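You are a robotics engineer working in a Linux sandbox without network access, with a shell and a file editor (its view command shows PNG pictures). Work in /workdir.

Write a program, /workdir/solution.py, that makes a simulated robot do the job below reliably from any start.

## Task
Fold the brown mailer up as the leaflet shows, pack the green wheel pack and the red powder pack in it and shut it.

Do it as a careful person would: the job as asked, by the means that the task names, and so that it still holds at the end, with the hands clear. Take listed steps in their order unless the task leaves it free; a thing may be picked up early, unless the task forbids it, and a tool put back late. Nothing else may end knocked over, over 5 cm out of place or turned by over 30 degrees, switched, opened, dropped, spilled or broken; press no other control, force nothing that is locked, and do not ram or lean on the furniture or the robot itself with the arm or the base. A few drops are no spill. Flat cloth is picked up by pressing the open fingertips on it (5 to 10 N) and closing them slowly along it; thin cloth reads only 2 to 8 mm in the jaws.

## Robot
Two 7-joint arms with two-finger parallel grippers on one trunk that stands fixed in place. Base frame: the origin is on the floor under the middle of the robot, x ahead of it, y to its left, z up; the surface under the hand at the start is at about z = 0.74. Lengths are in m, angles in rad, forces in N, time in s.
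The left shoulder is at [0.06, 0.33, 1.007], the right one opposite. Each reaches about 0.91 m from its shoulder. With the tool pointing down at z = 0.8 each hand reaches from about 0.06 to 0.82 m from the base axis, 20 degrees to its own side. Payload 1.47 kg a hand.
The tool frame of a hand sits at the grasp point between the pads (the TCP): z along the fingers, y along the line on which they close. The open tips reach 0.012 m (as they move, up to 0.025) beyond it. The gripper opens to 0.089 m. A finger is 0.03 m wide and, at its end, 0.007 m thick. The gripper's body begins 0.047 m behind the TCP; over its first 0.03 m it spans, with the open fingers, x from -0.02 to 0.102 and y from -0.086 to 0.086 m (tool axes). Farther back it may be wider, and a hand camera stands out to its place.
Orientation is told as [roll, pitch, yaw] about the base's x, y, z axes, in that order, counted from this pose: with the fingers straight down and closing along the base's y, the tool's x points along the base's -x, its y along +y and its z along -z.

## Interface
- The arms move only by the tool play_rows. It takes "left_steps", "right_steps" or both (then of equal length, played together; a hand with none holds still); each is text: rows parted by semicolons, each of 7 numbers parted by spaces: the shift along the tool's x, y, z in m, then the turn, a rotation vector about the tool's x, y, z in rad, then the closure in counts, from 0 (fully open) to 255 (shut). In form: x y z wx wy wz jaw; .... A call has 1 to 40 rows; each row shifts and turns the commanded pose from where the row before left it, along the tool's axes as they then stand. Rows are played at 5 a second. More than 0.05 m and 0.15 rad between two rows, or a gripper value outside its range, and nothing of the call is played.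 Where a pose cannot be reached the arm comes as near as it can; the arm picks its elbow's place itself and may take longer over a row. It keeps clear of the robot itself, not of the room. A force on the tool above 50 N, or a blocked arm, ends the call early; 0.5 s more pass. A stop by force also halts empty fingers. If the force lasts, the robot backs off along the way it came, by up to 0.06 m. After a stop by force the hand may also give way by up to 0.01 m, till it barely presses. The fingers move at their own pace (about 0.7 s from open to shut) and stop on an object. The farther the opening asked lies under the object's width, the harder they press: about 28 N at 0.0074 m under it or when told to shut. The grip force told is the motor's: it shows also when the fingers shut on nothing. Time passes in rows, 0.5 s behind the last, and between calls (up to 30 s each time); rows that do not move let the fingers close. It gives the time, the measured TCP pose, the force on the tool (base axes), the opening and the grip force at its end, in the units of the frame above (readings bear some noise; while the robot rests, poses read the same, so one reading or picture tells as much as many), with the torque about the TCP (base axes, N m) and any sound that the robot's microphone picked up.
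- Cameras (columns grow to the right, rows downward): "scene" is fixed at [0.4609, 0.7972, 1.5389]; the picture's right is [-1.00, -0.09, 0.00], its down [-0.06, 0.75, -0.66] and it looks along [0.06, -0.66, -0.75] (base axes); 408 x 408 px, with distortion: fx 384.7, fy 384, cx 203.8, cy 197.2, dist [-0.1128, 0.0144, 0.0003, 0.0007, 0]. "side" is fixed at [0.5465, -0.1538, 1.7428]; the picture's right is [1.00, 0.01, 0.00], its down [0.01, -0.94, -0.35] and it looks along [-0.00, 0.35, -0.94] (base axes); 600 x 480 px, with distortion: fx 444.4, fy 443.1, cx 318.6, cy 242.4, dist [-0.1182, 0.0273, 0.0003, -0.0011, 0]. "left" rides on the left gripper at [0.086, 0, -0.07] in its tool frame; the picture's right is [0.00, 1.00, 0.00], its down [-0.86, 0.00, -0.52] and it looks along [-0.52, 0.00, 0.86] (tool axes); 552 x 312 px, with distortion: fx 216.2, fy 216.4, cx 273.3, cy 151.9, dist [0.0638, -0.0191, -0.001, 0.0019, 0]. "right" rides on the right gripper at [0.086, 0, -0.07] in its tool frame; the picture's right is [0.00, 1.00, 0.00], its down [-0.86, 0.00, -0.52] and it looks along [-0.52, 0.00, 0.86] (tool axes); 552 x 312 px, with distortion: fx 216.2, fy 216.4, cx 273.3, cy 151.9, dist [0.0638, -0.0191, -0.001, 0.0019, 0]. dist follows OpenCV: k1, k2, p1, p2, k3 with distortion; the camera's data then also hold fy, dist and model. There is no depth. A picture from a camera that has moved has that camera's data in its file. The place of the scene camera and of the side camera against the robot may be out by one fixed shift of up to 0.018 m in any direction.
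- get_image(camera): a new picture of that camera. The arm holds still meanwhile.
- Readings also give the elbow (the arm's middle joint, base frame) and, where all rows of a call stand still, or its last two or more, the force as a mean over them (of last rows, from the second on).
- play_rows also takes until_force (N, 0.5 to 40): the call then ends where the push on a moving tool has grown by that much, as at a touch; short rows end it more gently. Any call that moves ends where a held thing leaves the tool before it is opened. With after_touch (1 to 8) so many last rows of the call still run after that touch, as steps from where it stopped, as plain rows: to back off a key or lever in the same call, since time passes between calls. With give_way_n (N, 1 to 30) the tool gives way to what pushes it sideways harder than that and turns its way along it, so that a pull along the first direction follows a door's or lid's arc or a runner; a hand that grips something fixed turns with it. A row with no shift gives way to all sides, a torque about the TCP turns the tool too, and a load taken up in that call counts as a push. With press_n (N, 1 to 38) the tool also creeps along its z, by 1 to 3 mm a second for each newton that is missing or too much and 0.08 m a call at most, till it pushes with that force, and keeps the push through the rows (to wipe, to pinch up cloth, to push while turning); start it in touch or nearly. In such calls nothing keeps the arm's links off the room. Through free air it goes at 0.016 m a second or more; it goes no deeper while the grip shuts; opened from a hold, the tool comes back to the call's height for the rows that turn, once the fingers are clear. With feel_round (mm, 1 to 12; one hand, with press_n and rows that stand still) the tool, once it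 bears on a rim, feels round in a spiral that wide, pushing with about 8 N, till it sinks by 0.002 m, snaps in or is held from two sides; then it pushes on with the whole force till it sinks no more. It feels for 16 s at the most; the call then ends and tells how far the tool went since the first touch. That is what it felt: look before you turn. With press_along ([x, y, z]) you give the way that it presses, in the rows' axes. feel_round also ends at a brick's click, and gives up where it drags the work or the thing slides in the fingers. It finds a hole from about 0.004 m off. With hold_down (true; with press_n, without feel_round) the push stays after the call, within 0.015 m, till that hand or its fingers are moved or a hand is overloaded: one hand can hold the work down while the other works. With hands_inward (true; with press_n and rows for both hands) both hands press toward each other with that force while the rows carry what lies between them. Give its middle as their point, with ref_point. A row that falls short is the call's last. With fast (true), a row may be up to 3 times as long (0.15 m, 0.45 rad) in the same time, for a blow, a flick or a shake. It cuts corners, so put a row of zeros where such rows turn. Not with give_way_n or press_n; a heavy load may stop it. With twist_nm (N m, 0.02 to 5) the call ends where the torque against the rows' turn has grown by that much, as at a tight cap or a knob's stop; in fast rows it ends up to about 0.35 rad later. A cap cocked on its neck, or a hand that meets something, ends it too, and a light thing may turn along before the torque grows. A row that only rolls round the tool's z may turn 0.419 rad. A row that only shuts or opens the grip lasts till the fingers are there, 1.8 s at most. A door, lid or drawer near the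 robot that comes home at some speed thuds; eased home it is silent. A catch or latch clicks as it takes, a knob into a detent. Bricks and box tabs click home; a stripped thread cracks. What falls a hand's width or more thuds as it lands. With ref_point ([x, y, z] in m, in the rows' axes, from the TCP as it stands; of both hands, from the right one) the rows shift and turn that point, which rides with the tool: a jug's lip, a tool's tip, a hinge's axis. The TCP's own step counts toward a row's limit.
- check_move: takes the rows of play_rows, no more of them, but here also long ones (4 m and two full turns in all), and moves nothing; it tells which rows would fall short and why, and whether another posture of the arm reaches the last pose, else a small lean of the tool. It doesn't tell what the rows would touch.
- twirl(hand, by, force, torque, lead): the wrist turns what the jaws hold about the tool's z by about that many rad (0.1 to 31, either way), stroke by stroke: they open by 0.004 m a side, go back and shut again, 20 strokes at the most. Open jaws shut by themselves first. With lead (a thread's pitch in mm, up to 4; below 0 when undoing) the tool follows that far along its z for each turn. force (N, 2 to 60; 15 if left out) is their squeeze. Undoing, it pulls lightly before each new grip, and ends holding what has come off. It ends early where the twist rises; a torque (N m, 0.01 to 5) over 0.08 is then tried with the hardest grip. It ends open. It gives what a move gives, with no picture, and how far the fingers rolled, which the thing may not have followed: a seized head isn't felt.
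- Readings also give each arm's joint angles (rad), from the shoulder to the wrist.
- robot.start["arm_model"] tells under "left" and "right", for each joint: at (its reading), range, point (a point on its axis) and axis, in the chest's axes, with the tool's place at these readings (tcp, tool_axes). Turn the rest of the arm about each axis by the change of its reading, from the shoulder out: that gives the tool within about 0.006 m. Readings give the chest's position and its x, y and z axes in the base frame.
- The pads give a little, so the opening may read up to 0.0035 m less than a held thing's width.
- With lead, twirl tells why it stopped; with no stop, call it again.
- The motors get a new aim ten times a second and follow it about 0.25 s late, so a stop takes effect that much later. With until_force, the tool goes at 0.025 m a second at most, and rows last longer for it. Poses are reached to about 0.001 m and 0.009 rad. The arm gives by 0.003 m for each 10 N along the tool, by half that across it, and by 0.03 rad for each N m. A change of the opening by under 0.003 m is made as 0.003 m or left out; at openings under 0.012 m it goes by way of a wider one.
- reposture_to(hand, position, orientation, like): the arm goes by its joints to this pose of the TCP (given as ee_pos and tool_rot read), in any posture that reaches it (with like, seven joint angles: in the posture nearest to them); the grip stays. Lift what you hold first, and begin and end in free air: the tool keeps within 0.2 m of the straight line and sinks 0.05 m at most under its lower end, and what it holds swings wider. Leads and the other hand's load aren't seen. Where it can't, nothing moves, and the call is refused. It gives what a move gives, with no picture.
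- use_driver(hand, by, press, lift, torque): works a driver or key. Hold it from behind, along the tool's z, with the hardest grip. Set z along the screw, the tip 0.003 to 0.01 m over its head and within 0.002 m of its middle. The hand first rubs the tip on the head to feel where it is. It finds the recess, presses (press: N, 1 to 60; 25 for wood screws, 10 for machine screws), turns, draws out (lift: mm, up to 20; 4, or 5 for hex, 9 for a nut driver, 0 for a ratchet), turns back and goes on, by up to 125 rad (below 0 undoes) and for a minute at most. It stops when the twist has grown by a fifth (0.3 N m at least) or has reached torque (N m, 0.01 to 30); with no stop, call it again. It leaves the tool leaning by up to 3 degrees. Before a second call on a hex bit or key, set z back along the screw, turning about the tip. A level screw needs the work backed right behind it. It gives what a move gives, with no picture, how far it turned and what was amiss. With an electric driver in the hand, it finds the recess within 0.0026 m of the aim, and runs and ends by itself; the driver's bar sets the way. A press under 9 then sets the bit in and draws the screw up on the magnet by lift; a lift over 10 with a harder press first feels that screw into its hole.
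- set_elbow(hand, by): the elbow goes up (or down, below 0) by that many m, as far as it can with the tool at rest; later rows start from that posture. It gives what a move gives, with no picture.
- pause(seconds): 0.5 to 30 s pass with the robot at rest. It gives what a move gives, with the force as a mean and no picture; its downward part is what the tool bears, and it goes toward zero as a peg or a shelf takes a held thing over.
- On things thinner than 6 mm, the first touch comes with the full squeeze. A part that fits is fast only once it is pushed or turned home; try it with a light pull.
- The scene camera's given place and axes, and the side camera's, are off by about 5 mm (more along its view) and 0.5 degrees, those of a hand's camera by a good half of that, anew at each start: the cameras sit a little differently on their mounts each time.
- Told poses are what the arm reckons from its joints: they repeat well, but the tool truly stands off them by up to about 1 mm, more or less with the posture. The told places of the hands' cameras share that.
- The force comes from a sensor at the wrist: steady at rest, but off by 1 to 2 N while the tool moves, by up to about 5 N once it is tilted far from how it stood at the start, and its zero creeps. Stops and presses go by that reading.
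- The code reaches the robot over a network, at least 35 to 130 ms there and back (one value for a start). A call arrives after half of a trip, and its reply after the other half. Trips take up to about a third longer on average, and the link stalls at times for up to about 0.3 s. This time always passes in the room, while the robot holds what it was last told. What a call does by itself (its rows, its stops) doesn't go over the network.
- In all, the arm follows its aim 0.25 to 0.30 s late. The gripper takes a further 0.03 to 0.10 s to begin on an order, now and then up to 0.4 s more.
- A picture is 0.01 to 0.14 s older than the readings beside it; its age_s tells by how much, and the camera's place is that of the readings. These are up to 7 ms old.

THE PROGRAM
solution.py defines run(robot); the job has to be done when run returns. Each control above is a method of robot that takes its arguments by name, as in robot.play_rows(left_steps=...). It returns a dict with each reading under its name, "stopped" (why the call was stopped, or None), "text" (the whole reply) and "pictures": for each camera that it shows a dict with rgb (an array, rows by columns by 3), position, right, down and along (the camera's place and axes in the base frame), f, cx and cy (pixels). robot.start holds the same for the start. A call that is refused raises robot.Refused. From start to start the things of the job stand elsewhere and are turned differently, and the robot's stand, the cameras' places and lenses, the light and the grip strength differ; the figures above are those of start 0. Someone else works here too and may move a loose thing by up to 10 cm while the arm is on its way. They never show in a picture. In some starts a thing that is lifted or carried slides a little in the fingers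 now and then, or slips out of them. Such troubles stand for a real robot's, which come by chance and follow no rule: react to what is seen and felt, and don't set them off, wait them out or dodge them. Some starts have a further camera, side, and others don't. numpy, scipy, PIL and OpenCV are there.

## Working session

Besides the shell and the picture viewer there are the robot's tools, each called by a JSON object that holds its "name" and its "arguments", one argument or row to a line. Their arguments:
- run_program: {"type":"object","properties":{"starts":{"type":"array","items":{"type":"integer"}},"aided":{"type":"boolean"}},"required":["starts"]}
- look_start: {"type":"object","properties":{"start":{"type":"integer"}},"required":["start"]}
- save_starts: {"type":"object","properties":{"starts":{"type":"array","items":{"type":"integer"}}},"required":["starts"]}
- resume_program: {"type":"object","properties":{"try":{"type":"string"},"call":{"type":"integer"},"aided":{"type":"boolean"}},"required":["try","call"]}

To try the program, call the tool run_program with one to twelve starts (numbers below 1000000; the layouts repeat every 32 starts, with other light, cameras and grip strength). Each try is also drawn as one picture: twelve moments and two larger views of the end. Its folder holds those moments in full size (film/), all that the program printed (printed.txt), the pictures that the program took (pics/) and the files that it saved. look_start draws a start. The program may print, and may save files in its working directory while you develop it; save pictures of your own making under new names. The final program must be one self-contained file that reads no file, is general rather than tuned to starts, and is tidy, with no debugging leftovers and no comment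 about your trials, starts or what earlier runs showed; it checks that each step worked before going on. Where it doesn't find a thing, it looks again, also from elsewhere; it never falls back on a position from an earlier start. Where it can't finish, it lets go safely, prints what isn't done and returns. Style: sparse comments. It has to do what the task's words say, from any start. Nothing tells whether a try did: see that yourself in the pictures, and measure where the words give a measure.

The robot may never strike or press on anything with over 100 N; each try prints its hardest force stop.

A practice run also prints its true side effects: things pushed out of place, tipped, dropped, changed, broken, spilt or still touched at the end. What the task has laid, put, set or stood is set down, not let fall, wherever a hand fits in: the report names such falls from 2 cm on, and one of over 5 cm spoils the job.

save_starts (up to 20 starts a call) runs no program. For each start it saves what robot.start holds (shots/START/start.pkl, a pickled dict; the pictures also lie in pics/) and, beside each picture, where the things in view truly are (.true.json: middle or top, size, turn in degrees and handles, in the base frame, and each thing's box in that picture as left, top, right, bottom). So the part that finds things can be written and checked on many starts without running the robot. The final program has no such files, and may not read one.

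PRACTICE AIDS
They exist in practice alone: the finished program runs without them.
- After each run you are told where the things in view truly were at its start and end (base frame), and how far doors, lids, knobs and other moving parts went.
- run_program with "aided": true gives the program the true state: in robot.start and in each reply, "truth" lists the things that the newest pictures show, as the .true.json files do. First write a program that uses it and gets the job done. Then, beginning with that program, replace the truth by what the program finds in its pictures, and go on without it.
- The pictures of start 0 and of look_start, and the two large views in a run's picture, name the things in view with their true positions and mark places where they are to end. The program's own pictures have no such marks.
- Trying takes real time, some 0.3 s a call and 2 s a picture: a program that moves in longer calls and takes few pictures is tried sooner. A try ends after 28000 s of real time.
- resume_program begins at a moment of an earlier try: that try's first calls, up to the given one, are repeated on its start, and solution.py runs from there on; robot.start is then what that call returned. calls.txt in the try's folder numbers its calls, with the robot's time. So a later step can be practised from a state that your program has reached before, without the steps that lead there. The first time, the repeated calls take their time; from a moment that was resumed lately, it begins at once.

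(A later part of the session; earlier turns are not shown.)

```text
truly, at the start (base frame, m): brown mailer middle [0.535, 0.071, 0.741], turned -60.0 degrees; green wheel pack middle [0.649, 0.416, 0.75], turned 85.0 degrees; brown mailer inside top [0.539, 0.073, 0.743], turned -60.0 degrees; red powder pack middle [0.589, -0.231, 0.749], turned -132.0 degrees; brown mailer right front ear middle [0.514, -0.061, 0.741], turned to -0.0 degrees (shut 90.0, open 0.0); brown mailer right wall top middle [0.61, -0.059, 0.741], turned to 0.0 degrees (shut 90.0, open 0.0); brown mailer right outer wall middle [0.593, -0.028, 0.741], turned to -0.0 degrees (shut 90.0, open 0.0); brown mailer right inner wall middle [0.627, -0.088, 0.741], turned to 0.0 degrees (shut 90.0, open 0.0); brown mailer front wall middle [0.461, 0.029, 0.741], turned to 0.0 degrees (shut 90.0, open 0.0); brown mailer right back ear middle [0.66, 0.023, 0.741], turned to 0.0 degrees (shut 90.0, open 0.0); brown mailer left front ear middle [0.411, 0.119, 0.741], turned to -0.0 degrees (shut 90.0, open 0.0); brown mailer back wall middle [0.609, 0.114, 0.741], turned to -0.0 degrees (shut 90.0, open 0.0); brown mailer left outer wall middle [0.478, 0.171, 0.741], turned to -0.0 degrees (shut 90.0, open 0.0); brown mailer right lid wing middle [0.73, 0.074, 0.741], turned to 0.0 degrees (shut 90.0, open 0.0)
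truly, at the end (base frame, m): brown mailer middle [0.577, 0.002, 0.741], turned -91.0 degrees; green wheel pack middle [0.581, 0.031, 0.753], turned 4.0 degrees; brown mailer inside top [0.581, 0.002, 0.743], turned -91.0 degrees; red powder pack middle [0.58, -0.037, 0.752], turned 177.0 degrees; brown mailer right wall top middle [0.576, -0.079, 0.805], turned to 84.4 degrees (shut 90.0, open 0.0); brown mailer left wall top middle [0.578, 0.082, 0.805], turned to 85.6 degrees (shut 90.0, open 0.0); brown mailer right lid wing middle [0.578, -0.069, 0.78], turned to 92.6 degrees (shut 90.0, open 0.0); brown mailer left lid wing middle [0.579, 0.072, 0.78], turned to 93.3 degrees (shut 90.0, open 0.0); brown mailer right outer wall middle [0.576, -0.082, 0.773], turned to 89.6 degrees (shut 90.0, open 0.0); brown mailer right inner wall middle [0.576, -0.075, 0.774], turned to 94.9 degrees (shut 90.0, open 0.0); brown mailer right front ear middle [0.546, -0.078, 0.772], turned to 89.5 degrees (shut 90.0, open 0.0); brown mailer left outer wall middle [0.578, 0.085, 0.773], turned to 89.6 degrees (shut 90.0, open 0.0); brown mailer left inner wall middle [0.578, 0.078, 0.774], turned to 93.7 degrees (shut 90.0, open 0.0); brown mailer left front ear middle [0.548, 0.082, 0.772], turned to 89.5 degrees (shut 90.0, open 0.0); brown mailer right back ear middle [0.606, -0.079, 0.771], turned to 89.5 degrees (shut 90.0, open 0.0); brown mailer left back ear middle [0.608, 0.081, 0.771], turned to 89.5 degrees (shut 90.0, open 0.0)
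truly, parts that move: brown mailer right front ear turns from 90 (shut) to 0 (open) degrees: -0 at the start, -0.1 to 143.2 on the way, 89.5 at the end; brown mailer right wall top turns from 90 (shut) to 0 (open) degrees: 0 at the start, 0 to 84.4 on the way, 84.4 at the end; brown mailer right outer wall turns from 90 (shut) to 0 (open) degrees: -0 at the start, -0 to 90.4 on the way, 89.6 at the end; brown mailer right inner wall turns from 90 (shut) to 0 (open) degrees: 0 at the start, 0 to 109.3 on the way, 94.9 at the end; brown mailer front wall turns from 90 (shut) to 0 (open) degrees: 0 at the start, 0 to 134.2 on the way, 89.9 at the end; brown mailer right back ear turns from 90 (shut) to 0 (open) degrees: 0 at the start, -1.5 to 144.1 on the way, 89.5 at the end; brown mailer left front ear turns from 90 (shut) to 0 (open) degrees: -0 at the start, -0.1 to 142 on the way, 89.5 at the end; brown mailer back wall turns from 90 (shut) to 0 (open) degrees: -0 at the start, -0 to 90.7 on the way, 90.5 at the end
The mailer is folded, packed and shut.

start 84: the program ran to its end; ended at 894 s after 395 calls; force stops 0; side effects: none; picture: runs/085_start84/film.png
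truly, at the start (base frame, m): brown mailer middle [0.499, 0.034, 0.741], turned -101.0 degrees; green wheel pack middle [0.535, 0.452, 0.75], turned -69.0 degrees; brown mailer inside top [0.503, 0.033, 0.743], turned -101.0 degrees; red powder pack middle [0.541, -0.193, 0.749], turned -100.0 degrees; brown mailer right outer wall middle [0.478, -0.079, 0.741], turned to -0.0 degrees (shut 90.0, open 0.0); brown mailer right wall top middle [0.472, -0.113, 0.741], turned to 0.0 degrees (shut 90.0, open 0.0); brown mailer right inner wall middle [0.465, -0.147, 0.741], turned to 0.0 degrees (shut 90.0, open 0.0); brown mailer right front ear middle [0.397, -0.053, 0.741], turned to -0.0 degrees (shut 90.0, open 0.0); brown mailer right back ear middle [0.563, -0.083, 0.741], turned to 0.0 degrees (shut 90.0, open 0.0); brown mailer front wall middle [0.415, 0.05, 0.741], turned to 0.0 degrees (shut 90.0, open 0.0); brown mailer back wall middle [0.583, 0.018, 0.741], turned to -0.0 degrees (shut 90.0, open 0.0); brown mailer right lid wing middle [0.648, -0.091, 0.741], turned to 0.0 degrees (shut 90.0, open 0.0); brown mailer left front ear middle [0.435, 0.151, 0.741], turned to -0.0 degrees (shut 90.0, open 0.0); brown mailer left inner wall middle [0.533, 0.215, 0.741], turned to 0.0 degrees (shut 90.0, open 0.0); brown mailer left wall top middle [0.526, 0.181, 0.741], turned to 0.0 degrees (shut 90.0, open 0.0); brown mailer lid middle [0.666, 0.003, 0.741], turned to -0.0 degrees (shut 90.0, open 0.0)
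truly, at the end (base frame, m): brown mailer middle [0.572, 0.0, 0.741], turned -91.0 degrees; green wheel pack middle [0.574, 0.033, 0.753], turned -179.0 degrees; brown mailer inside top [0.576, 0.0, 0.743], turned -91.0 degrees; red powder pack middle [0.573, -0.035, 0.752], turned 176.0 degrees; brown mailer right wall top middle [0.571, -0.08, 0.805], turned to 85.9 degrees (shut 90.0, open 0.0); brown mailer left wall top middle [0.574, 0.081, 0.805], turned to 87.2 degrees (shut 90.0, open 0.0); brown mailer right lid wing middle [0.572, -0.07, 0.779], turned to 92.9 degrees (shut 90.0, open 0.0); brown mailer right outer wall middle [0.57, -0.083, 0.773], turned to 89.6 degrees (shut 90.0, open 0.0); brown mailer left lid wing middle [0.575, 0.071, 0.779], turned to 92.4 degrees (shut 90.0, open 0.0); brown mailer right inner wall middle [0.571, -0.076, 0.774], turned to 93.4 degrees (shut 90.0, open 0.0); brown mailer right front ear middle [0.54, -0.079, 0.772], turned to 89.5 degrees (shut 90.0, open 0.0); brown mailer left outer wall middle [0.574, 0.084, 0.773], turned to 89.6 degrees (shut 90.0, open 0.0); brown mailer left inner wall middle [0.574, 0.077, 0.774], turned to 92.2 degrees (shut 90.0, open 0.0); brown mailer left front ear middle [0.544, 0.081, 0.772], turned to 89.5 degrees (shut 90.0, open 0.0); brown mailer right back ear middle [0.6, -0.08, 0.771], turned to 89.5 degrees (shut 90.0, open 0.0); brown mailer left back ear middle [0.604, 0.08, 0.771], turned to 89.5 degrees (shut 90.0, open 0.0)
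truly, parts that move: brown mailer right outer wall turns from 90 (shut) to 0 (open) degrees: -0 at the start, -0 to 90.4 on the way, 89.6 at the end; brown mailer right wall top turns from 90 (shut) to 0 (open) degrees: 0 at the start, 0 to 85.9 on the way, 85.9 at the end; brown mailer right inner wall turns from 90 (shut) to 0 (open) degrees: 0 at the start, 0 to 108.6 on the way, 93.4 at the end; brown mailer right front ear turns from 90 (shut) to 0 (open) degrees: -0 at the start, -0 to 144 on the way, 89.5 at the end; brown mailer right back ear turns from 90 (shut) to 0 (open) degrees: 0 at the start, -1.5 to 144.5 on the way, 89.5 at the end; brown mailer front wall turns from 90 (shut) to 0 (open) degrees: 0 at the start, 0 to 133.3 on the way, 89.7 at the end; brown mailer back wall turns from 90 (shut) to 0 (open) degrees: -0 at the start, -0 to 90.9 on the way, 90.7 at the end; brown mailer right lid wing turns from 90 (shut) to 0 (open) degrees: 0 at the start, 0 to 156.2 on the way, 92.9 at the end
Could not pack the green wheel pack: the arm was stopped (stopped (left hand): the held thing left the tool; the commanded pose is now the measured one).
The mailer is folded, packed and shut.

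start 85: the program ran to its end; ended at 812 s after 353 calls; force stops 0; side effects: none; picture: runs/085_start85/film.png
truly, at the start (base frame, m): brown mailer middle [0.587, 0.112, 0.741], turned -99.0 degrees; green wheel pack middle [0.621, 0.408, 0.75], turned 48.0 degrees; brown mailer inside top [0.591, 0.112, 0.743], turned -99.0 degrees; red powder pack middle [0.626, -0.313, 0.749], turned -95.0 degrees; brown mailer right front ear middle [0.488, 0.022, 0.741], turned to -0.0 degrees (shut 90.0, open 0.0); brown mailer left front ear middle [0.519, 0.227, 0.741], turned to -0.0 degrees (shut 90.0, open 0.0); brown mailer right inner wall middle [0.559, -0.07, 0.741], turned to 0.0 degrees (shut 90.0, open 0.0); brown mailer right wall top middle [0.564, -0.036, 0.741], turned to 0.0 degrees (shut 90.0, open 0.0); brown mailer front wall middle [0.502, 0.125, 0.741], turned to 0.0 degrees (shut 90.0, open 0.0); brown mailer right outer wall middle [0.569, -0.001, 0.741], turned to -0.0 degrees (shut 90.0, open 0.0); brown mailer left outer wall middle [0.604, 0.226, 0.741], turned to -0.0 degrees (shut 90.0, open 0.0); brown mailer left wall top middle [0.609, 0.261, 0.741], turned to 0.0 degrees (shut 90.0, open 0.0); brown mailer left inner wall middle [0.614, 0.294, 0.741], turned to 0.0 degrees (shut 90.0, open 0.0); brown mailer right back ear middle [0.654, -0.003, 0.741], turned to 0.0 degrees (shut 90.0, open 0.0)
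truly, at the end (base frame, m): brown mailer middle [0.574, 0.002, 0.741], turned -91.0 degrees; green wheel pack middle [0.577, 0.033, 0.753], turned 3.0 degrees; brown mailer inside top [0.578, 0.002, 0.743], turned -91.0 degrees; red powder pack middle [0.575, -0.036, 0.752], turned 175.0 degrees; brown mailer right wall top middle [0.572, -0.078, 0.805], turned to 83.1 degrees (shut 90.0, open 0.0); brown mailer left wall top middle [0.576, 0.082, 0.805], turned to 86.0 degrees (shut 90.0, open 0.0); brown mailer right lid wing middle [0.574, -0.069, 0.78], turned to 91.7 degrees (shut 90.0, open 0.0); brown mailer right outer wall middle [0.572, -0.081, 0.773], turned to 89.6 degrees (shut 90.0, open 0.0); brown mailer right inner wall middle [0.572, -0.074, 0.774], turned to 96.2 degrees (shut 90.0, open 0.0); brown mailer left lid wing middle [0.577, 0.072, 0.78], turned to 94.4 degrees (shut 90.0, open 0.0); brown mailer right front ear middle [0.542, -0.077, 0.772], turned to 89.5 degrees (shut 90.0, open 0.0); brown mailer left outer wall middle [0.576, 0.086, 0.773], turned to 89.6 degrees (shut 90.0, open 0.0); brown mailer left inner wall middle [0.576, 0.078, 0.774], turned to 93.3 degrees (shut 90.0, open 0.0); brown mailer left front ear middle [0.546, 0.083, 0.772], turned to 89.5 degrees (shut 90.0, open 0.0); brown mailer right back ear middle [0.602, -0.079, 0.771], turned to 89.5 degrees (shut 90.0, open 0.0); brown mailer left back ear middle [0.606, 0.082, 0.771], turned to 89.5 degrees (shut 90.0, open 0.0)
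truly, parts that move: brown mailer right front ear turns from 90 (shut) to 0 (open) degrees: -0 at the start, -0 to 142.9 on the way, 89.5 at the end; brown mailer left front ear turns from 90 (shut) to 0 (open) degrees: -0 at the start, -0 to 144.6 on the way, 89.5 at the end; brown mailer right inner wall turns from 90 (shut) to 0 (open) degrees: 0 at the start, 0 to 109.1 on the way, 96.2 at the end; brown mailer right wall top turns from 90 (shut) to 0 (open) degrees: 0 at the start, 0 to 83.1 on the way, 83.1 at the end; brown mailer front wall turns from 90 (shut) to 0 (open) degrees: 0 at the start, 0 to 131.6 on the way, 89.8 at the end; brown mailer right outer wall turns from 90 (shut) to 0 (open) degrees: -0 at the start, -0 to 90.4 on the way, 89.6 at the end; brown mailer left outer wall turns from 90 (shut) to 0 (open) degrees: -0 at the start, -0 to 90.4 on the way, 89.6 at the end; brown mailer left wall top turns from 90 (shut) to 0 (open) degrees: 0 at the start, -0.5 to 86.1 on the way, 86 at the end
The mailer is folded, packed and shut.

start 86: the program ran to its end; ended at 840 s after 362 calls; force stops 0; side effects: none; picture: runs/085_start86/film.png
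truly, at the start (base frame, m): brown mailer middle [0.564, 0.103, 0.741], turned -123.0 degrees; green wheel pack middle [0.579, 0.419, 0.75], turned -11.0 degrees; brown mailer inside top [0.568, 0.101, 0.743], turned -123.0 degrees; red powder pack middle [0.555, -0.249, 0.749], turned -167.0 degrees; brown mailer right inner wall middle [0.466, -0.052, 0.741], turned to 0.0 degrees (shut 90.0, open 0.0); brown mailer right wall top middle [0.484, -0.023, 0.741], turned to 0.0 degrees (shut 90.0, open 0.0); brown mailer right outer wall middle [0.503, 0.006, 0.741], turned to -0.0 degrees (shut 90.0, open 0.0); brown mailer right back ear middle [0.58, -0.029, 0.741], turned to 0.0 degrees (shut 90.0, open 0.0); brown mailer right front ear middle [0.438, 0.061, 0.741], turned to -0.0 degrees (shut 90.0, open 0.0); brown mailer left front ear middle [0.549, 0.236, 0.741], turned to -0.0 degrees (shut 90.0, open 0.0); brown mailer front wall middle [0.493, 0.149, 0.741], turned to 0.0 degrees (shut 90.0, open 0.0); brown mailer right lid wing middle [0.656, -0.068, 0.741], turned to 0.0 degrees (shut 90.0, open 0.0); brown mailer left outer wall middle [0.626, 0.2, 0.741], turned to -0.0 degrees (shut 90.0, open 0.0); brown mailer back wall middle [0.637, 0.057, 0.741], turned to -0.0 degrees (shut 90.0, open 0.0); brown mailer left wall top middle [0.645, 0.23, 0.741], turned to 0.0 degrees (shut 90.0, open 0.0); brown mailer left inner wall middle [0.663, 0.258, 0.741], turned to 0.0 degrees (shut 90.0, open 0.0)
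truly, at the end (base frame, m): brown mailer middle [0.574, 0.001, 0.741], turned -90.0 degrees; green wheel pack middle [0.576, 0.034, 0.753], turned 4.0 degrees; brown mailer inside top [0.578, 0.001, 0.743], turned -90.0 degrees; red powder pack middle [0.575, -0.035, 0.752], turned 178.0 degrees; brown mailer right wall top middle [0.573, -0.079, 0.805], turned to 83.3 degrees (shut 90.0, open 0.0); brown mailer left wall top middle [0.574, 0.081, 0.805], turned to 87.0 degrees (shut 90.0, open 0.0); brown mailer right lid wing middle [0.575, -0.07, 0.78], turned to 92.2 degrees (shut 90.0, open 0.0); brown mailer right outer wall middle [0.573, -0.083, 0.773], turned to 89.6 degrees (shut 90.0, open 0.0); brown mailer left lid wing middle [0.576, 0.072, 0.78], turned to 92.2 degrees (shut 90.0, open 0.0); brown mailer right inner wall middle [0.573, -0.076, 0.774], turned to 96.0 degrees (shut 90.0, open 0.0); brown mailer right front ear middle [0.543, -0.079, 0.772], turned to 89.5 degrees (shut 90.0, open 0.0); brown mailer left outer wall middle [0.574, 0.084, 0.773], turned to 89.6 degrees (shut 90.0, open 0.0); brown mailer left inner wall middle [0.574, 0.077, 0.774], turned to 92.4 degrees (shut 90.0, open 0.0); brown mailer left front ear middle [0.544, 0.081, 0.772], turned to 89.5 degrees (shut 90.0, open 0.0); brown mailer right back ear middle [0.603, -0.079, 0.771], turned to 89.5 degrees (shut 90.0, open 0.0); brown mailer left back ear middle [0.604, 0.081, 0.771], turned to 89.5 degrees (shut 90.0, open 0.0)
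truly, parts that move: brown mailer right inner wall turns from 90 (shut) to 0 (open) degrees: 0 at the start, 0 to 109.4 on the way, 96 at the end; brown mailer right wall top turns from 90 (shut) to 0 (open) degrees: 0 at the start, 0 to 83.3 on the way, 83.3 at the end; brown mailer right outer wall turns from 90 (shut) to 0 (open) degrees: -0 at the start, -0 to 90.4 on the way, 89.6 at the end; brown mailer right back ear turns from 90 (shut) to 0 (open) degrees: 0 at the start, -1.4 to 143.5 on the way, 89.5 at the end; brown mailer right front ear turns from 90 (shut) to 0 (open) degrees: -0 at the start, -0 to 143.7 on the way, 89.5 at the end; brown mailer left front ear turns from 90 (shut) to 0 (open) degrees: -0 at the start, -0 to 144.5 on the way, 89.5 at the end; brown mailer front wall turns from 90 (shut) to 0 (open) degrees: 0 at the start, 0 to 132.3 on the way, 89.9 at the end; brown mailer right lid wing turns from 90 (shut) to 0 (open) degrees: 0 at the start, -0.6 to 156 on the way, 92.2 at the end
The mailer is folded, packed and shut.

start 87: the program ran to its end; ended at 835 s after 365 calls; force stops 0; side effects: none; picture: runs/085_start87/film.png
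truly, at the start (base frame, m): brown mailer middle [0.557, 0.006, 0.741], turned -54.0 degrees; green wheel pack middle [0.58, 0.461, 0.75], turned -100.0 degrees; brown mailer inside top [0.56, 0.008, 0.743], turned -54.0 degrees; red powder pack middle [0.545, -0.245, 0.749], turned 73.0 degrees; brown mailer right front ear middle [0.549, -0.127, 0.741], turned to -0.0 degrees (shut 90.0, open 0.0); brown mailer front wall middle [0.488, -0.044, 0.741], turned to 0.0 degrees (shut 90.0, open 0.0); brown mailer left front ear middle [0.428, 0.041, 0.741], turned to -0.0 degrees (shut 90.0, open 0.0); brown mailer right outer wall middle [0.624, -0.088, 0.741], turned to -0.0 degrees (shut 90.0, open 0.0); brown mailer right wall top middle [0.644, -0.116, 0.741], turned to 0.0 degrees (shut 90.0, open 0.0); brown mailer right inner wall middle [0.664, -0.144, 0.741], turned to 0.0 degrees (shut 90.0, open 0.0); brown mailer left outer wall middle [0.49, 0.1, 0.741], turned to -0.0 degrees (shut 90.0, open 0.0); brown mailer right back ear middle [0.686, -0.03, 0.741], turned to 0.0 degrees (shut 90.0, open 0.0); brown mailer back wall middle [0.627, 0.056, 0.741], turned to -0.0 degrees (shut 90.0, open 0.0); brown mailer left wall top middle [0.47, 0.128, 0.741], turned to 0.0 degrees (shut 90.0, open 0.0); brown mailer left inner wall middle [0.45, 0.156, 0.741], turned to 0.0 degrees (shut 90.0, open 0.0); brown mailer left back ear middle [0.565, 0.139, 0.741], turned to 0.0 degrees (shut 90.0, open 0.0)
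truly, at the end (base frame, m): brown mailer middle [0.572, -0.001, 0.741], turned -90.0 degrees; green wheel pack middle [0.575, 0.031, 0.753], turned -176.0 degrees; brown mailer inside top [0.576, -0.001, 0.743], turned -90.0 degrees; red powder pack middle [0.574, -0.038, 0.752], turned -4.0 degrees; brown mailer right wall top middle [0.572, -0.081, 0.805], turned to 82.4 degrees (shut 90.0, open 0.0); brown mailer left wall top middle [0.573, 0.08, 0.805], turned to 81.9 degrees (shut 90.0, open 0.0); brown mailer right lid wing middle [0.574, -0.072, 0.78], turned to 91.5 degrees (shut 90.0, open 0.0); brown mailer left lid wing middle [0.574, 0.07, 0.78], turned to 93.7 degrees (shut 90.0, open 0.0); brown mailer right outer wall middle [0.572, -0.084, 0.773], turned to 89.6 degrees (shut 90.0, open 0.0); brown mailer right inner wall middle [0.572, -0.077, 0.774], turned to 96.9 degrees (shut 90.0, open 0.0); brown mailer right front ear middle [0.542, -0.081, 0.772], turned to 89.5 degrees (shut 90.0, open 0.0); brown mailer left outer wall middle [0.573, 0.083, 0.773], turned to 89.6 degrees (shut 90.0, open 0.0); brown mailer left inner wall middle [0.573, 0.076, 0.774], turned to 97.3 degrees (shut 90.0, open 0.0); brown mailer left front ear middle [0.543, 0.08, 0.772], turned to 89.5 degrees (shut 90.0, open 0.0); brown mailer right back ear middle [0.602, -0.081, 0.771], turned to 89.5 degrees (shut 90.0, open 0.0); brown mailer left back ear middle [0.603, 0.079, 0.771], turned to 89.5 degrees (shut 90.0, open 0.0)
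truly, parts that move: brown mailer right front ear turns from 90 (shut) to 0 (open) degrees: -0 at the start, -0 to 144.5 on the way, 89.5 at the end; brown mailer front wall turns from 90 (shut) to 0 (open) degrees: 0 at the start, 0 to 131.8 on the way, 89.9 at the end; brown mailer left front ear turns from 90 (shut) to 0 (open) degrees: -0 at the start, -0 to 144.9 on the way, 89.5 at the end; brown mailer right outer wall turns from 90 (shut) to 0 (open) degrees: -0 at the start, -0 to 90.4 on the way, 89.6 at the end; brown mailer right wall top turns from 90 (shut) to 0 (open) degrees: 0 at the start, 0 to 82.4 on the way, 82.4 at the end; brown mailer right inner wall turns from 90 (shut) to 0 (open) degrees: 0 at the start, 0 to 108.3 on the way, 96.9 at the end; brown mailer left outer wall turns from 90 (shut) to 0 (open) degrees: -0 at the start, -0 to 90.4 on the way, 89.6 at the end; brown mailer right back ear turns from 90 (shut) to 0 (open) degrees: 0 at the start, -1.6 to 141.7 on the way, 89.5 at the end
The mailer is folded, packed and shut.

start 88: the program ran to its end; ended at 840 s after 374 calls; force stops 0; side effects: none; picture: runs/085_start88/film.png
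truly, at the start (base frame, m): brown mailer middle [0.572, 0.174, 0.741], turned 158.0 degrees; green wheel pack middle [0.594, 0.44, 0.75], turned 101.0 degrees; brown mailer inside top [0.57, 0.17, 0.743], turned 158.0 degrees; red powder pack middle [0.534, -0.215, 0.749], turned 82.0 degrees; brown mailer right front ear middle [0.508, 0.291, 0.741], turned to -0.0 degrees (shut 90.0, open 0.0); brown mailer tuck flap middle [0.477, -0.057, 0.741], turned to -0.0 degrees (shut 90.0, open 0.0); brown mailer lid middle [0.507, 0.017, 0.741], turned to -0.0 degrees (shut 90.0, open 0.0); brown mailer right inner wall middle [0.402, 0.244, 0.741], turned to 0.0 degrees (shut 90.0, open 0.0); brown mailer right wall top middle [0.433, 0.231, 0.741], turned to 0.0 degrees (shut 90.0, open 0.0); brown mailer right outer wall middle [0.465, 0.218, 0.741], turned to -0.0 degrees (shut 90.0, open 0.0); brown mailer front wall middle [0.604, 0.253, 0.741], turned to 0.0 degrees (shut 90.0, open 0.0); brown mailer right lid wing middle [0.419, 0.054, 0.741], turned to 0.0 degrees (shut 90.0, open 0.0); brown mailer left lid wing middle [0.595, -0.019, 0.741], turned to 0.0 degrees (shut 90.0, open 0.0); brown mailer back wall middle [0.539, 0.095, 0.741], turned to -0.0 degrees (shut 90.0, open 0.0); brown mailer right back ear middle [0.444, 0.136, 0.741], turned to 0.0 degrees (shut 90.0, open 0.0); brown mailer left back ear middle [0.636, 0.057, 0.741], turned to 0.0 degrees (shut 90.0, open 0.0)
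truly, at the end (base frame, m): brown mailer middle [0.571, 0.002, 0.741], turned -90.0 degrees; green wheel pack middle [0.573, 0.034, 0.753], turned -178.0 degrees; brown mailer inside top [0.575, 0.002, 0.743], turned -90.0 degrees; red powder pack middle [0.574, -0.035, 0.752], turned -4.0 degrees; brown mailer right wall top middle [0.571, -0.078, 0.805], turned to 83.6 degrees (shut 90.0, open 0.0); brown mailer left wall top middle [0.572, 0.083, 0.805], turned to 85.1 degrees (shut 90.0, open 0.0); brown mailer right lid wing middle [0.573, -0.069, 0.78], turned to 92.6 degrees (shut 90.0, open 0.0); brown mailer left lid wing middle [0.573, 0.073, 0.78], turned to 93.6 degrees (shut 90.0, open 0.0); brown mailer right outer wall middle [0.571, -0.081, 0.773], turned to 89.6 degrees (shut 90.0, open 0.0); brown mailer left outer wall middle [0.572, 0.086, 0.773], turned to 89.6 degrees (shut 90.0, open 0.0); brown mailer right inner wall middle [0.571, -0.074, 0.774], turned to 95.7 degrees (shut 90.0, open 0.0); brown mailer right front ear middle [0.541, -0.078, 0.772], turned to 89.5 degrees (shut 90.0, open 0.0); brown mailer left inner wall middle [0.572, 0.079, 0.774], turned to 94.2 degrees (shut 90.0, open 0.0); brown mailer left front ear middle [0.541, 0.083, 0.772], turned to 89.5 degrees (shut 90.0, open 0.0); brown mailer right back ear middle [0.601, -0.078, 0.772], turned to 89.5 degrees (shut 90.0, open 0.0); brown mailer left back ear middle [0.602, 0.082, 0.772], turned to 89.5 degrees (shut 90.0, open 0.0)
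truly, parts that move: brown mailer right front ear turns from 90 (shut) to 0 (open) degrees: -0 at the start, -0 to 143.9 on the way, 89.5 at the end; brown mailer tuck flap turns from 90 (shut) to 0 (open) degrees: -0 at the start, -0 to 122.8 on the way, 88.7 at the end; brown mailer lid turns from 90 (shut) to 0 (open) degrees: -0 at the start, -1.2 to 90.9 on the way, 90.9 at the end; brown mailer right inner wall turns from 90 (shut) to 0 (open) degrees: 0 at the start, 0 to 106.8 on the way, 95.7 at the end; brown mailer right wall top turns from 90 (shut) to 0 (open) degrees: 0 at the start, 0 to 83.6 on the way, 83.6 at the end; brown mailer right outer wall turns from 90 (shut) to 0 (open) degrees: -0 at the start, -0 to 90.4 on the way, 89.6 at the end; brown mailer front wall turns from 90 (shut) to 0 (open) degrees: 0 at the start, 0 to 131.4 on the way, 90.2 at the end; brown mailer right lid wing turns from 90 (shut) to 0 (open) degrees: 0 at the start, -0.5 to 155.7 on the way, 92.6 at the end
The mailer is folded, packed and shut.

start 114: the program ran to its end; ended at 846 s after 372 calls; force stops 1, the hardest at 50 N; side effects: none; picture: runs/085_start114/film.png
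truly, at the start (base frame, m): brown mailer middle [0.581, 0.054, 0.741], turned -88.0 degrees; green wheel pack middle [0.692, 0.29, 0.75], turned 37.0 degrees; brown mailer inside top [0.585, 0.054, 0.743], turned -88.0 degrees; red powder pack middle [0.63, -0.276, 0.749], turned -20.0 degrees; brown mailer right front ear middle [0.5, -0.052, 0.741], turned to -0.0 degrees (shut 90.0, open 0.0); brown mailer right inner wall middle [0.586, -0.13, 0.741], turned to 0.0 degrees (shut 90.0, open 0.0); brown mailer right wall top middle [0.585, -0.096, 0.741], turned to 0.0 degrees (shut 90.0, open 0.0); brown mailer right outer wall middle [0.584, -0.061, 0.741], turned to -0.0 degrees (shut 90.0, open 0.0); brown mailer left front ear middle [0.494, 0.156, 0.741], turned to -0.0 degrees (shut 90.0, open 0.0); brown mailer front wall middle [0.496, 0.052, 0.741], turned to 0.0 degrees (shut 90.0, open 0.0); brown mailer left wall top middle [0.577, 0.204, 0.741], turned to 0.0 degrees (shut 90.0, open 0.0); brown mailer left inner wall middle [0.576, 0.238, 0.741], turned to 0.0 degrees (shut 90.0, open 0.0); brown mailer left outer wall middle [0.578, 0.169, 0.741], turned to -0.0 degrees (shut 90.0, open 0.0); brown mailer right back ear middle [0.668, -0.047, 0.741], turned to 0.0 degrees (shut 90.0, open 0.0); brown mailer left back ear middle [0.663, 0.16, 0.741], turned to 0.0 degrees (shut 90.0, open 0.0); brown mailer back wall middle [0.667, 0.056, 0.741], turned to -0.0 degrees (shut 90.0, open 0.0)
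truly, at the end (base frame, m): brown mailer middle [0.572, 0.0, 0.741], turned -90.0 degrees; green wheel pack middle [0.574, 0.032, 0.753], turned 3.0 degrees; brown mailer inside top [0.576, 0.0, 0.743], turned -90.0 degrees; red powder pack middle [0.572, -0.037, 0.752], turned -3.0 degrees; brown mailer right wall top middle [0.572, -0.081, 0.805], turned to 82.2 degrees (shut 90.0, open 0.0); brown mailer left wall top middle [0.572, 0.08, 0.805], turned to 84.3 degrees (shut 90.0, open 0.0); brown mailer right lid wing middle [0.573, -0.071, 0.78], turned to 92.7 degrees (shut 90.0, open 0.0); brown mailer right outer wall middle [0.572, -0.084, 0.773], turned to 89.6 degrees (shut 90.0, open 0.0); brown mailer left lid wing middle [0.574, 0.071, 0.78], turned to 91.4 degrees (shut 90.0, open 0.0); brown mailer right inner wall middle [0.572, -0.077, 0.774], turned to 97.1 degrees (shut 90.0, open 0.0); brown mailer right front ear middle [0.541, -0.08, 0.772], turned to 89.5 degrees (shut 90.0, open 0.0); brown mailer left outer wall middle [0.572, 0.083, 0.773], turned to 89.6 degrees (shut 90.0, open 0.0); brown mailer left inner wall middle [0.572, 0.076, 0.774], turned to 95.0 degrees (shut 90.0, open 0.0); brown mailer left front ear middle [0.542, 0.08, 0.772], turned to 89.5 degrees (shut 90.0, open 0.0); brown mailer right back ear middle [0.602, -0.081, 0.771], turned to 89.5 degrees (shut 90.0, open 0.0); brown mailer left back ear middle [0.602, 0.08, 0.771], turned to 89.5 degrees (shut 90.0, open 0.0)
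truly, parts that move: brown mailer right front ear turns from 90 (shut) to 0 (open) degrees: -0 at the start, -0.3 to 143.7 on the way, 89.5 at the end; brown mailer right inner wall turns from 90 (shut) to 0 (open) degrees: 0 at the start, 0 to 110 on the way, 97.1 at the end; brown mailer right wall top turns from 90 (shut) to 0 (open) degrees: 0 at the start, 0 to 82.2 on the way, 82.2 at the end; brown mailer right outer wall turns from 90 (shut) to 0 (open) degrees: -0 at the start, -0 to 90.4 on the way, 89.6 at the end; brown mailer left front ear turns from 90 (shut) to 0 (open) degrees: -0 at the start, -2.6 to 143.6 on the way, 89.5 at the end; brown mailer front wall turns from 90 (shut) to 0 (open) degrees: 0 at the start, -1.6 to 130.1 on the way, 89.7 at the end; brown mailer left wall top turns from 90 (shut) to 0 (open) degrees: 0 at the start, -0.5 to 84.3 on the way, 84.3 at the end; brown mailer left inner wall turns from 90 (shut) to 0 (open) degrees: 0 at the start, 0 to 109 on the way, 95 at the end
Could not fold the left back ear: the arm was stopped (stopped in row 5 (right hand): the force on the tool passed its limit at 50 N (the readings are from after the stop); the commanded pose is now the measured one).
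The mailer is folded, packed and shut.
```

View /workdir/runs/085_start81/film.png

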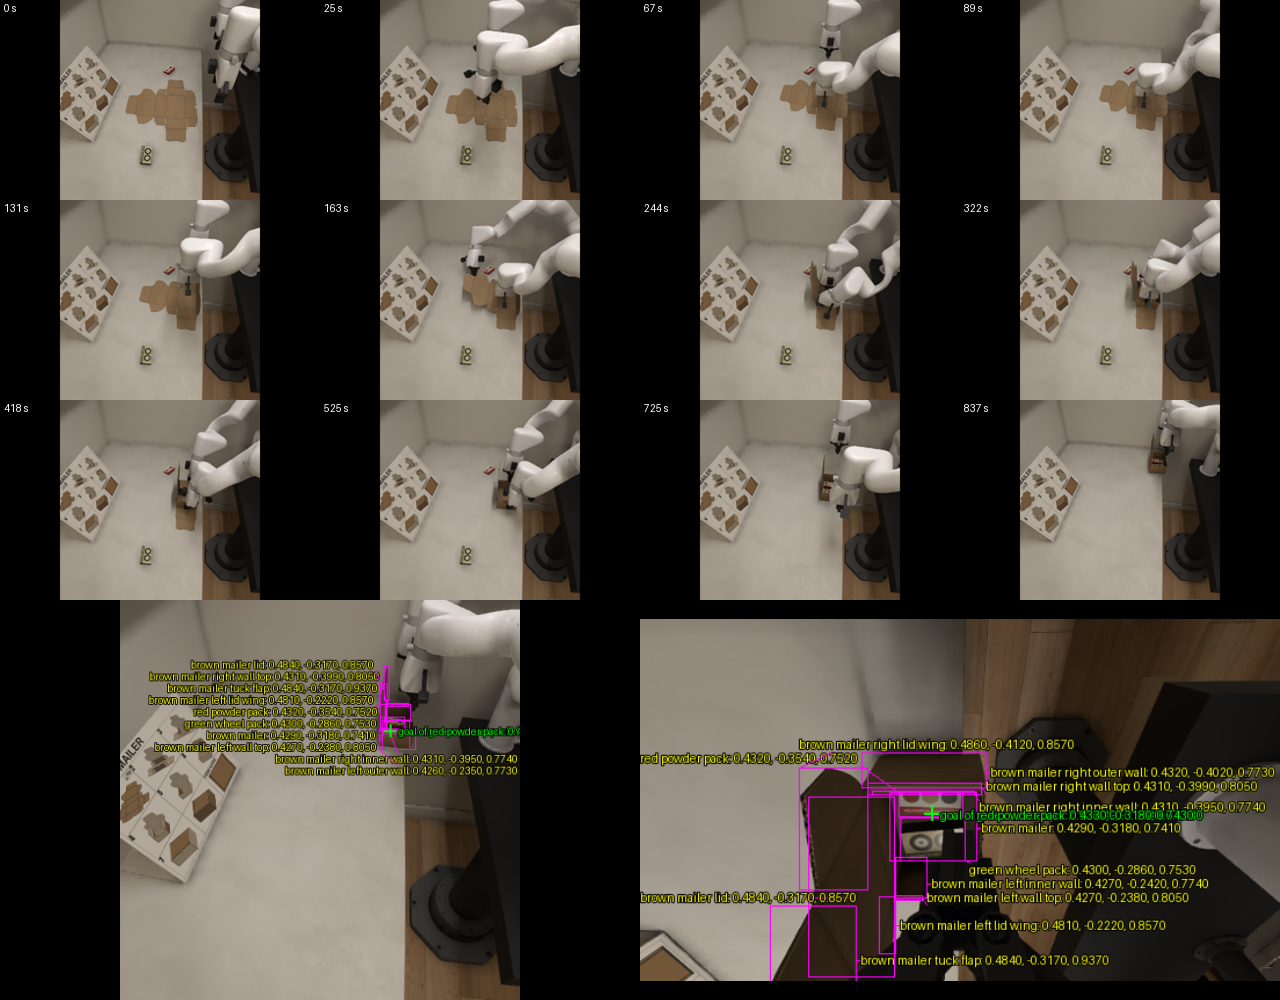

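```bash
cd /workdir; ls runs/085_start81 runs/085_start81/pics | head -120; tail -110 runs/085_start81/calls.txt | cut -c1-200
```

```text
runs/085_start81:
calls.txt
film
film.png
pics
printed.txt
solution.py

runs/085_start81/pics:
000_left.json
000_left.png
000_right.json
000_right.png
000_scene.json
000_scene.png
000_side.json
000_side.png
006_left.json
006_left.png
007_right.json
007_right.png
009_left.json
009_left.png
010_right.json
010_right.png
013_left.json
013_left.png
014_right.json
014_right.png
016_left.json
016_left.png
017_right.json
017_right.png
020_left.json
020_left.png
021_right.json
021_right.png
025_left.json
025_left.png
026_right.json
026_right.png
030_left.json
030_left.png
031_right.json
031_right.png
042_left.json
042_left.png
043_right.json
043_right.png
055_right.json
055_right.png
066_right.json
066_right.png
076_left.json
076_left.png
077_right.json
077_right.png
079_left.json
079_left.png
080_right.json
080_right.png
091_right.json
091_right.png
104_left.json
104_left.png
124_right.json
124_right.png
135_left.json
135_left.png
144_left.json
144_left.png
145_left.json
145_left.png
153_left.json
153_left.png
163_right.json
163_right.png
171_right.json
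171_right.png
172_right.json
172_right.png
180_right.json
180_right.png
181_right.json
181_right.png
192_right.json
192_right.png
194_left.json
194_left.png
195_right.json
195_right.png
202_right.json
202_right.png
204_right.json
204_right.png
225_left.json
225_left.png
226_right.json
226_right.png
235_left.json
235_left.png
246_left.json
246_left.png
261_left.json
261_left.png
262_right.json
262_right.png
264_left.json
264_left.png
268_right.json
268_right.png
271_right.json
271_right.png
278_left.json
278_left.png
290_left.json
290_left.png
293_right.json
293_right.png
296_left.json
269 640.6 s play_rows
270 641.7 s play_rows
271 643.8 s reposture_to
272 649.8 s reposture_to
273 651.3 s play_rows
274 652.8 s play_rows
275 652.9 s get_image
276 655.2 s play_rows
277 656.1 s play_rows
278 657.0 s play_rows
279 658.8 s play_rows
280 658.9 s get_image
281 659.2 s get_image
282 660.9 s play_rows
283 661.0 s get_image
284 661.2 s get_image
285 662.5 s play_rows
286 664.5 s play_rows
287 664.6 s get_image
288 667.8 s play_rows
289 670.1 s reposture_to
290 670.2 s get_image
291 678.0 s reposture_to
292 678.1 s get_image
293 680.7 s reposture_to
294 680.8 s get_image
295 683.2 s reposture_to
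296 683.3 s get_image
297 685.4 s play_rows
298 687.4 s reposture_to
299 693.5 s reposture_to
300 695.0 s play_rows
301 695.0 s get_image
302 695.2 s get_image
303 700.0 s play_rows
304 700.1 s get_image
305 702.8 s play_rows
306 705.6 s play_rows
307 707.9 s play_rows
308 708.0 s get_image
309 708.1 s get_image
310 714.1 s reposture_to
311 714.2 s get_image
312 715.7 s play_rows
313 717.9 s reposture_to
314 724.8 s reposture_to
315 726.3 s play_rows
316 726.4 s get_image
317 726.5 s get_image
318 731.3 s play_rows
319 731.4 s get_image
320 734.2 s play_rows
321 736.8 s play_rows
322 738.4 s play_rows
323 738.5 s get_image
324 738.7 s get_image
325 744.6 s reposture_to
326 744.7 s get_image
327 746.3 s play_rows
328 747.9 s reposture_to
329 754.0 s reposture_to
330 755.5 s play_rows
331 755.6 s get_image
332 755.8 s get_image
333 759.5 s play_rows
334 759.6 s get_image
335 762.4 s play_rows
336 764.9 s play_rows
337 766.3 s play_rows
338 766.4 s get_image
339 766.5 s get_image
340 772.6 s reposture_to
341 772.7 s get_image
342 774.2 s play_rows
343 775.8 s reposture_to
344 781.9 s reposture_to
345 783.4 s play_rows
346 783.5 s get_image
347 783.6 s get_image
348 787.4 s play_rows
349 787.4 s get_image
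350 790.2 s play_rows
351 792.6 s play_rows
352 794.9 s play_rows
353 795.0 s get_image
354 795.1 s get_image
355 801.2 s reposture_to
356 801.3 s get_image
357 803.3 s play_rows
358 805.2 s reposture_to
359 811.3 s reposture_to
360 812.7 s play_rows
361 812.8 s get_image
362 813.0 s get_image
363 817.7 s play_rows
364 817.8 s get_image
365 820.6 s play_rows
366 823.3 s play_rows
367 824.1 s play_rows
368 825.4 s play_rows
369 826.4 s play_rows
370 828.1 s play_rows
371 829.5 s play_rows
372 830.4 s play_rows
373 831.4 s play_rows
374 832.6 s play_rows
375 834.0 s play_rows
376 834.8 s play_rows
377 835.7 s play_rows
378 836.9 s play_rows
```

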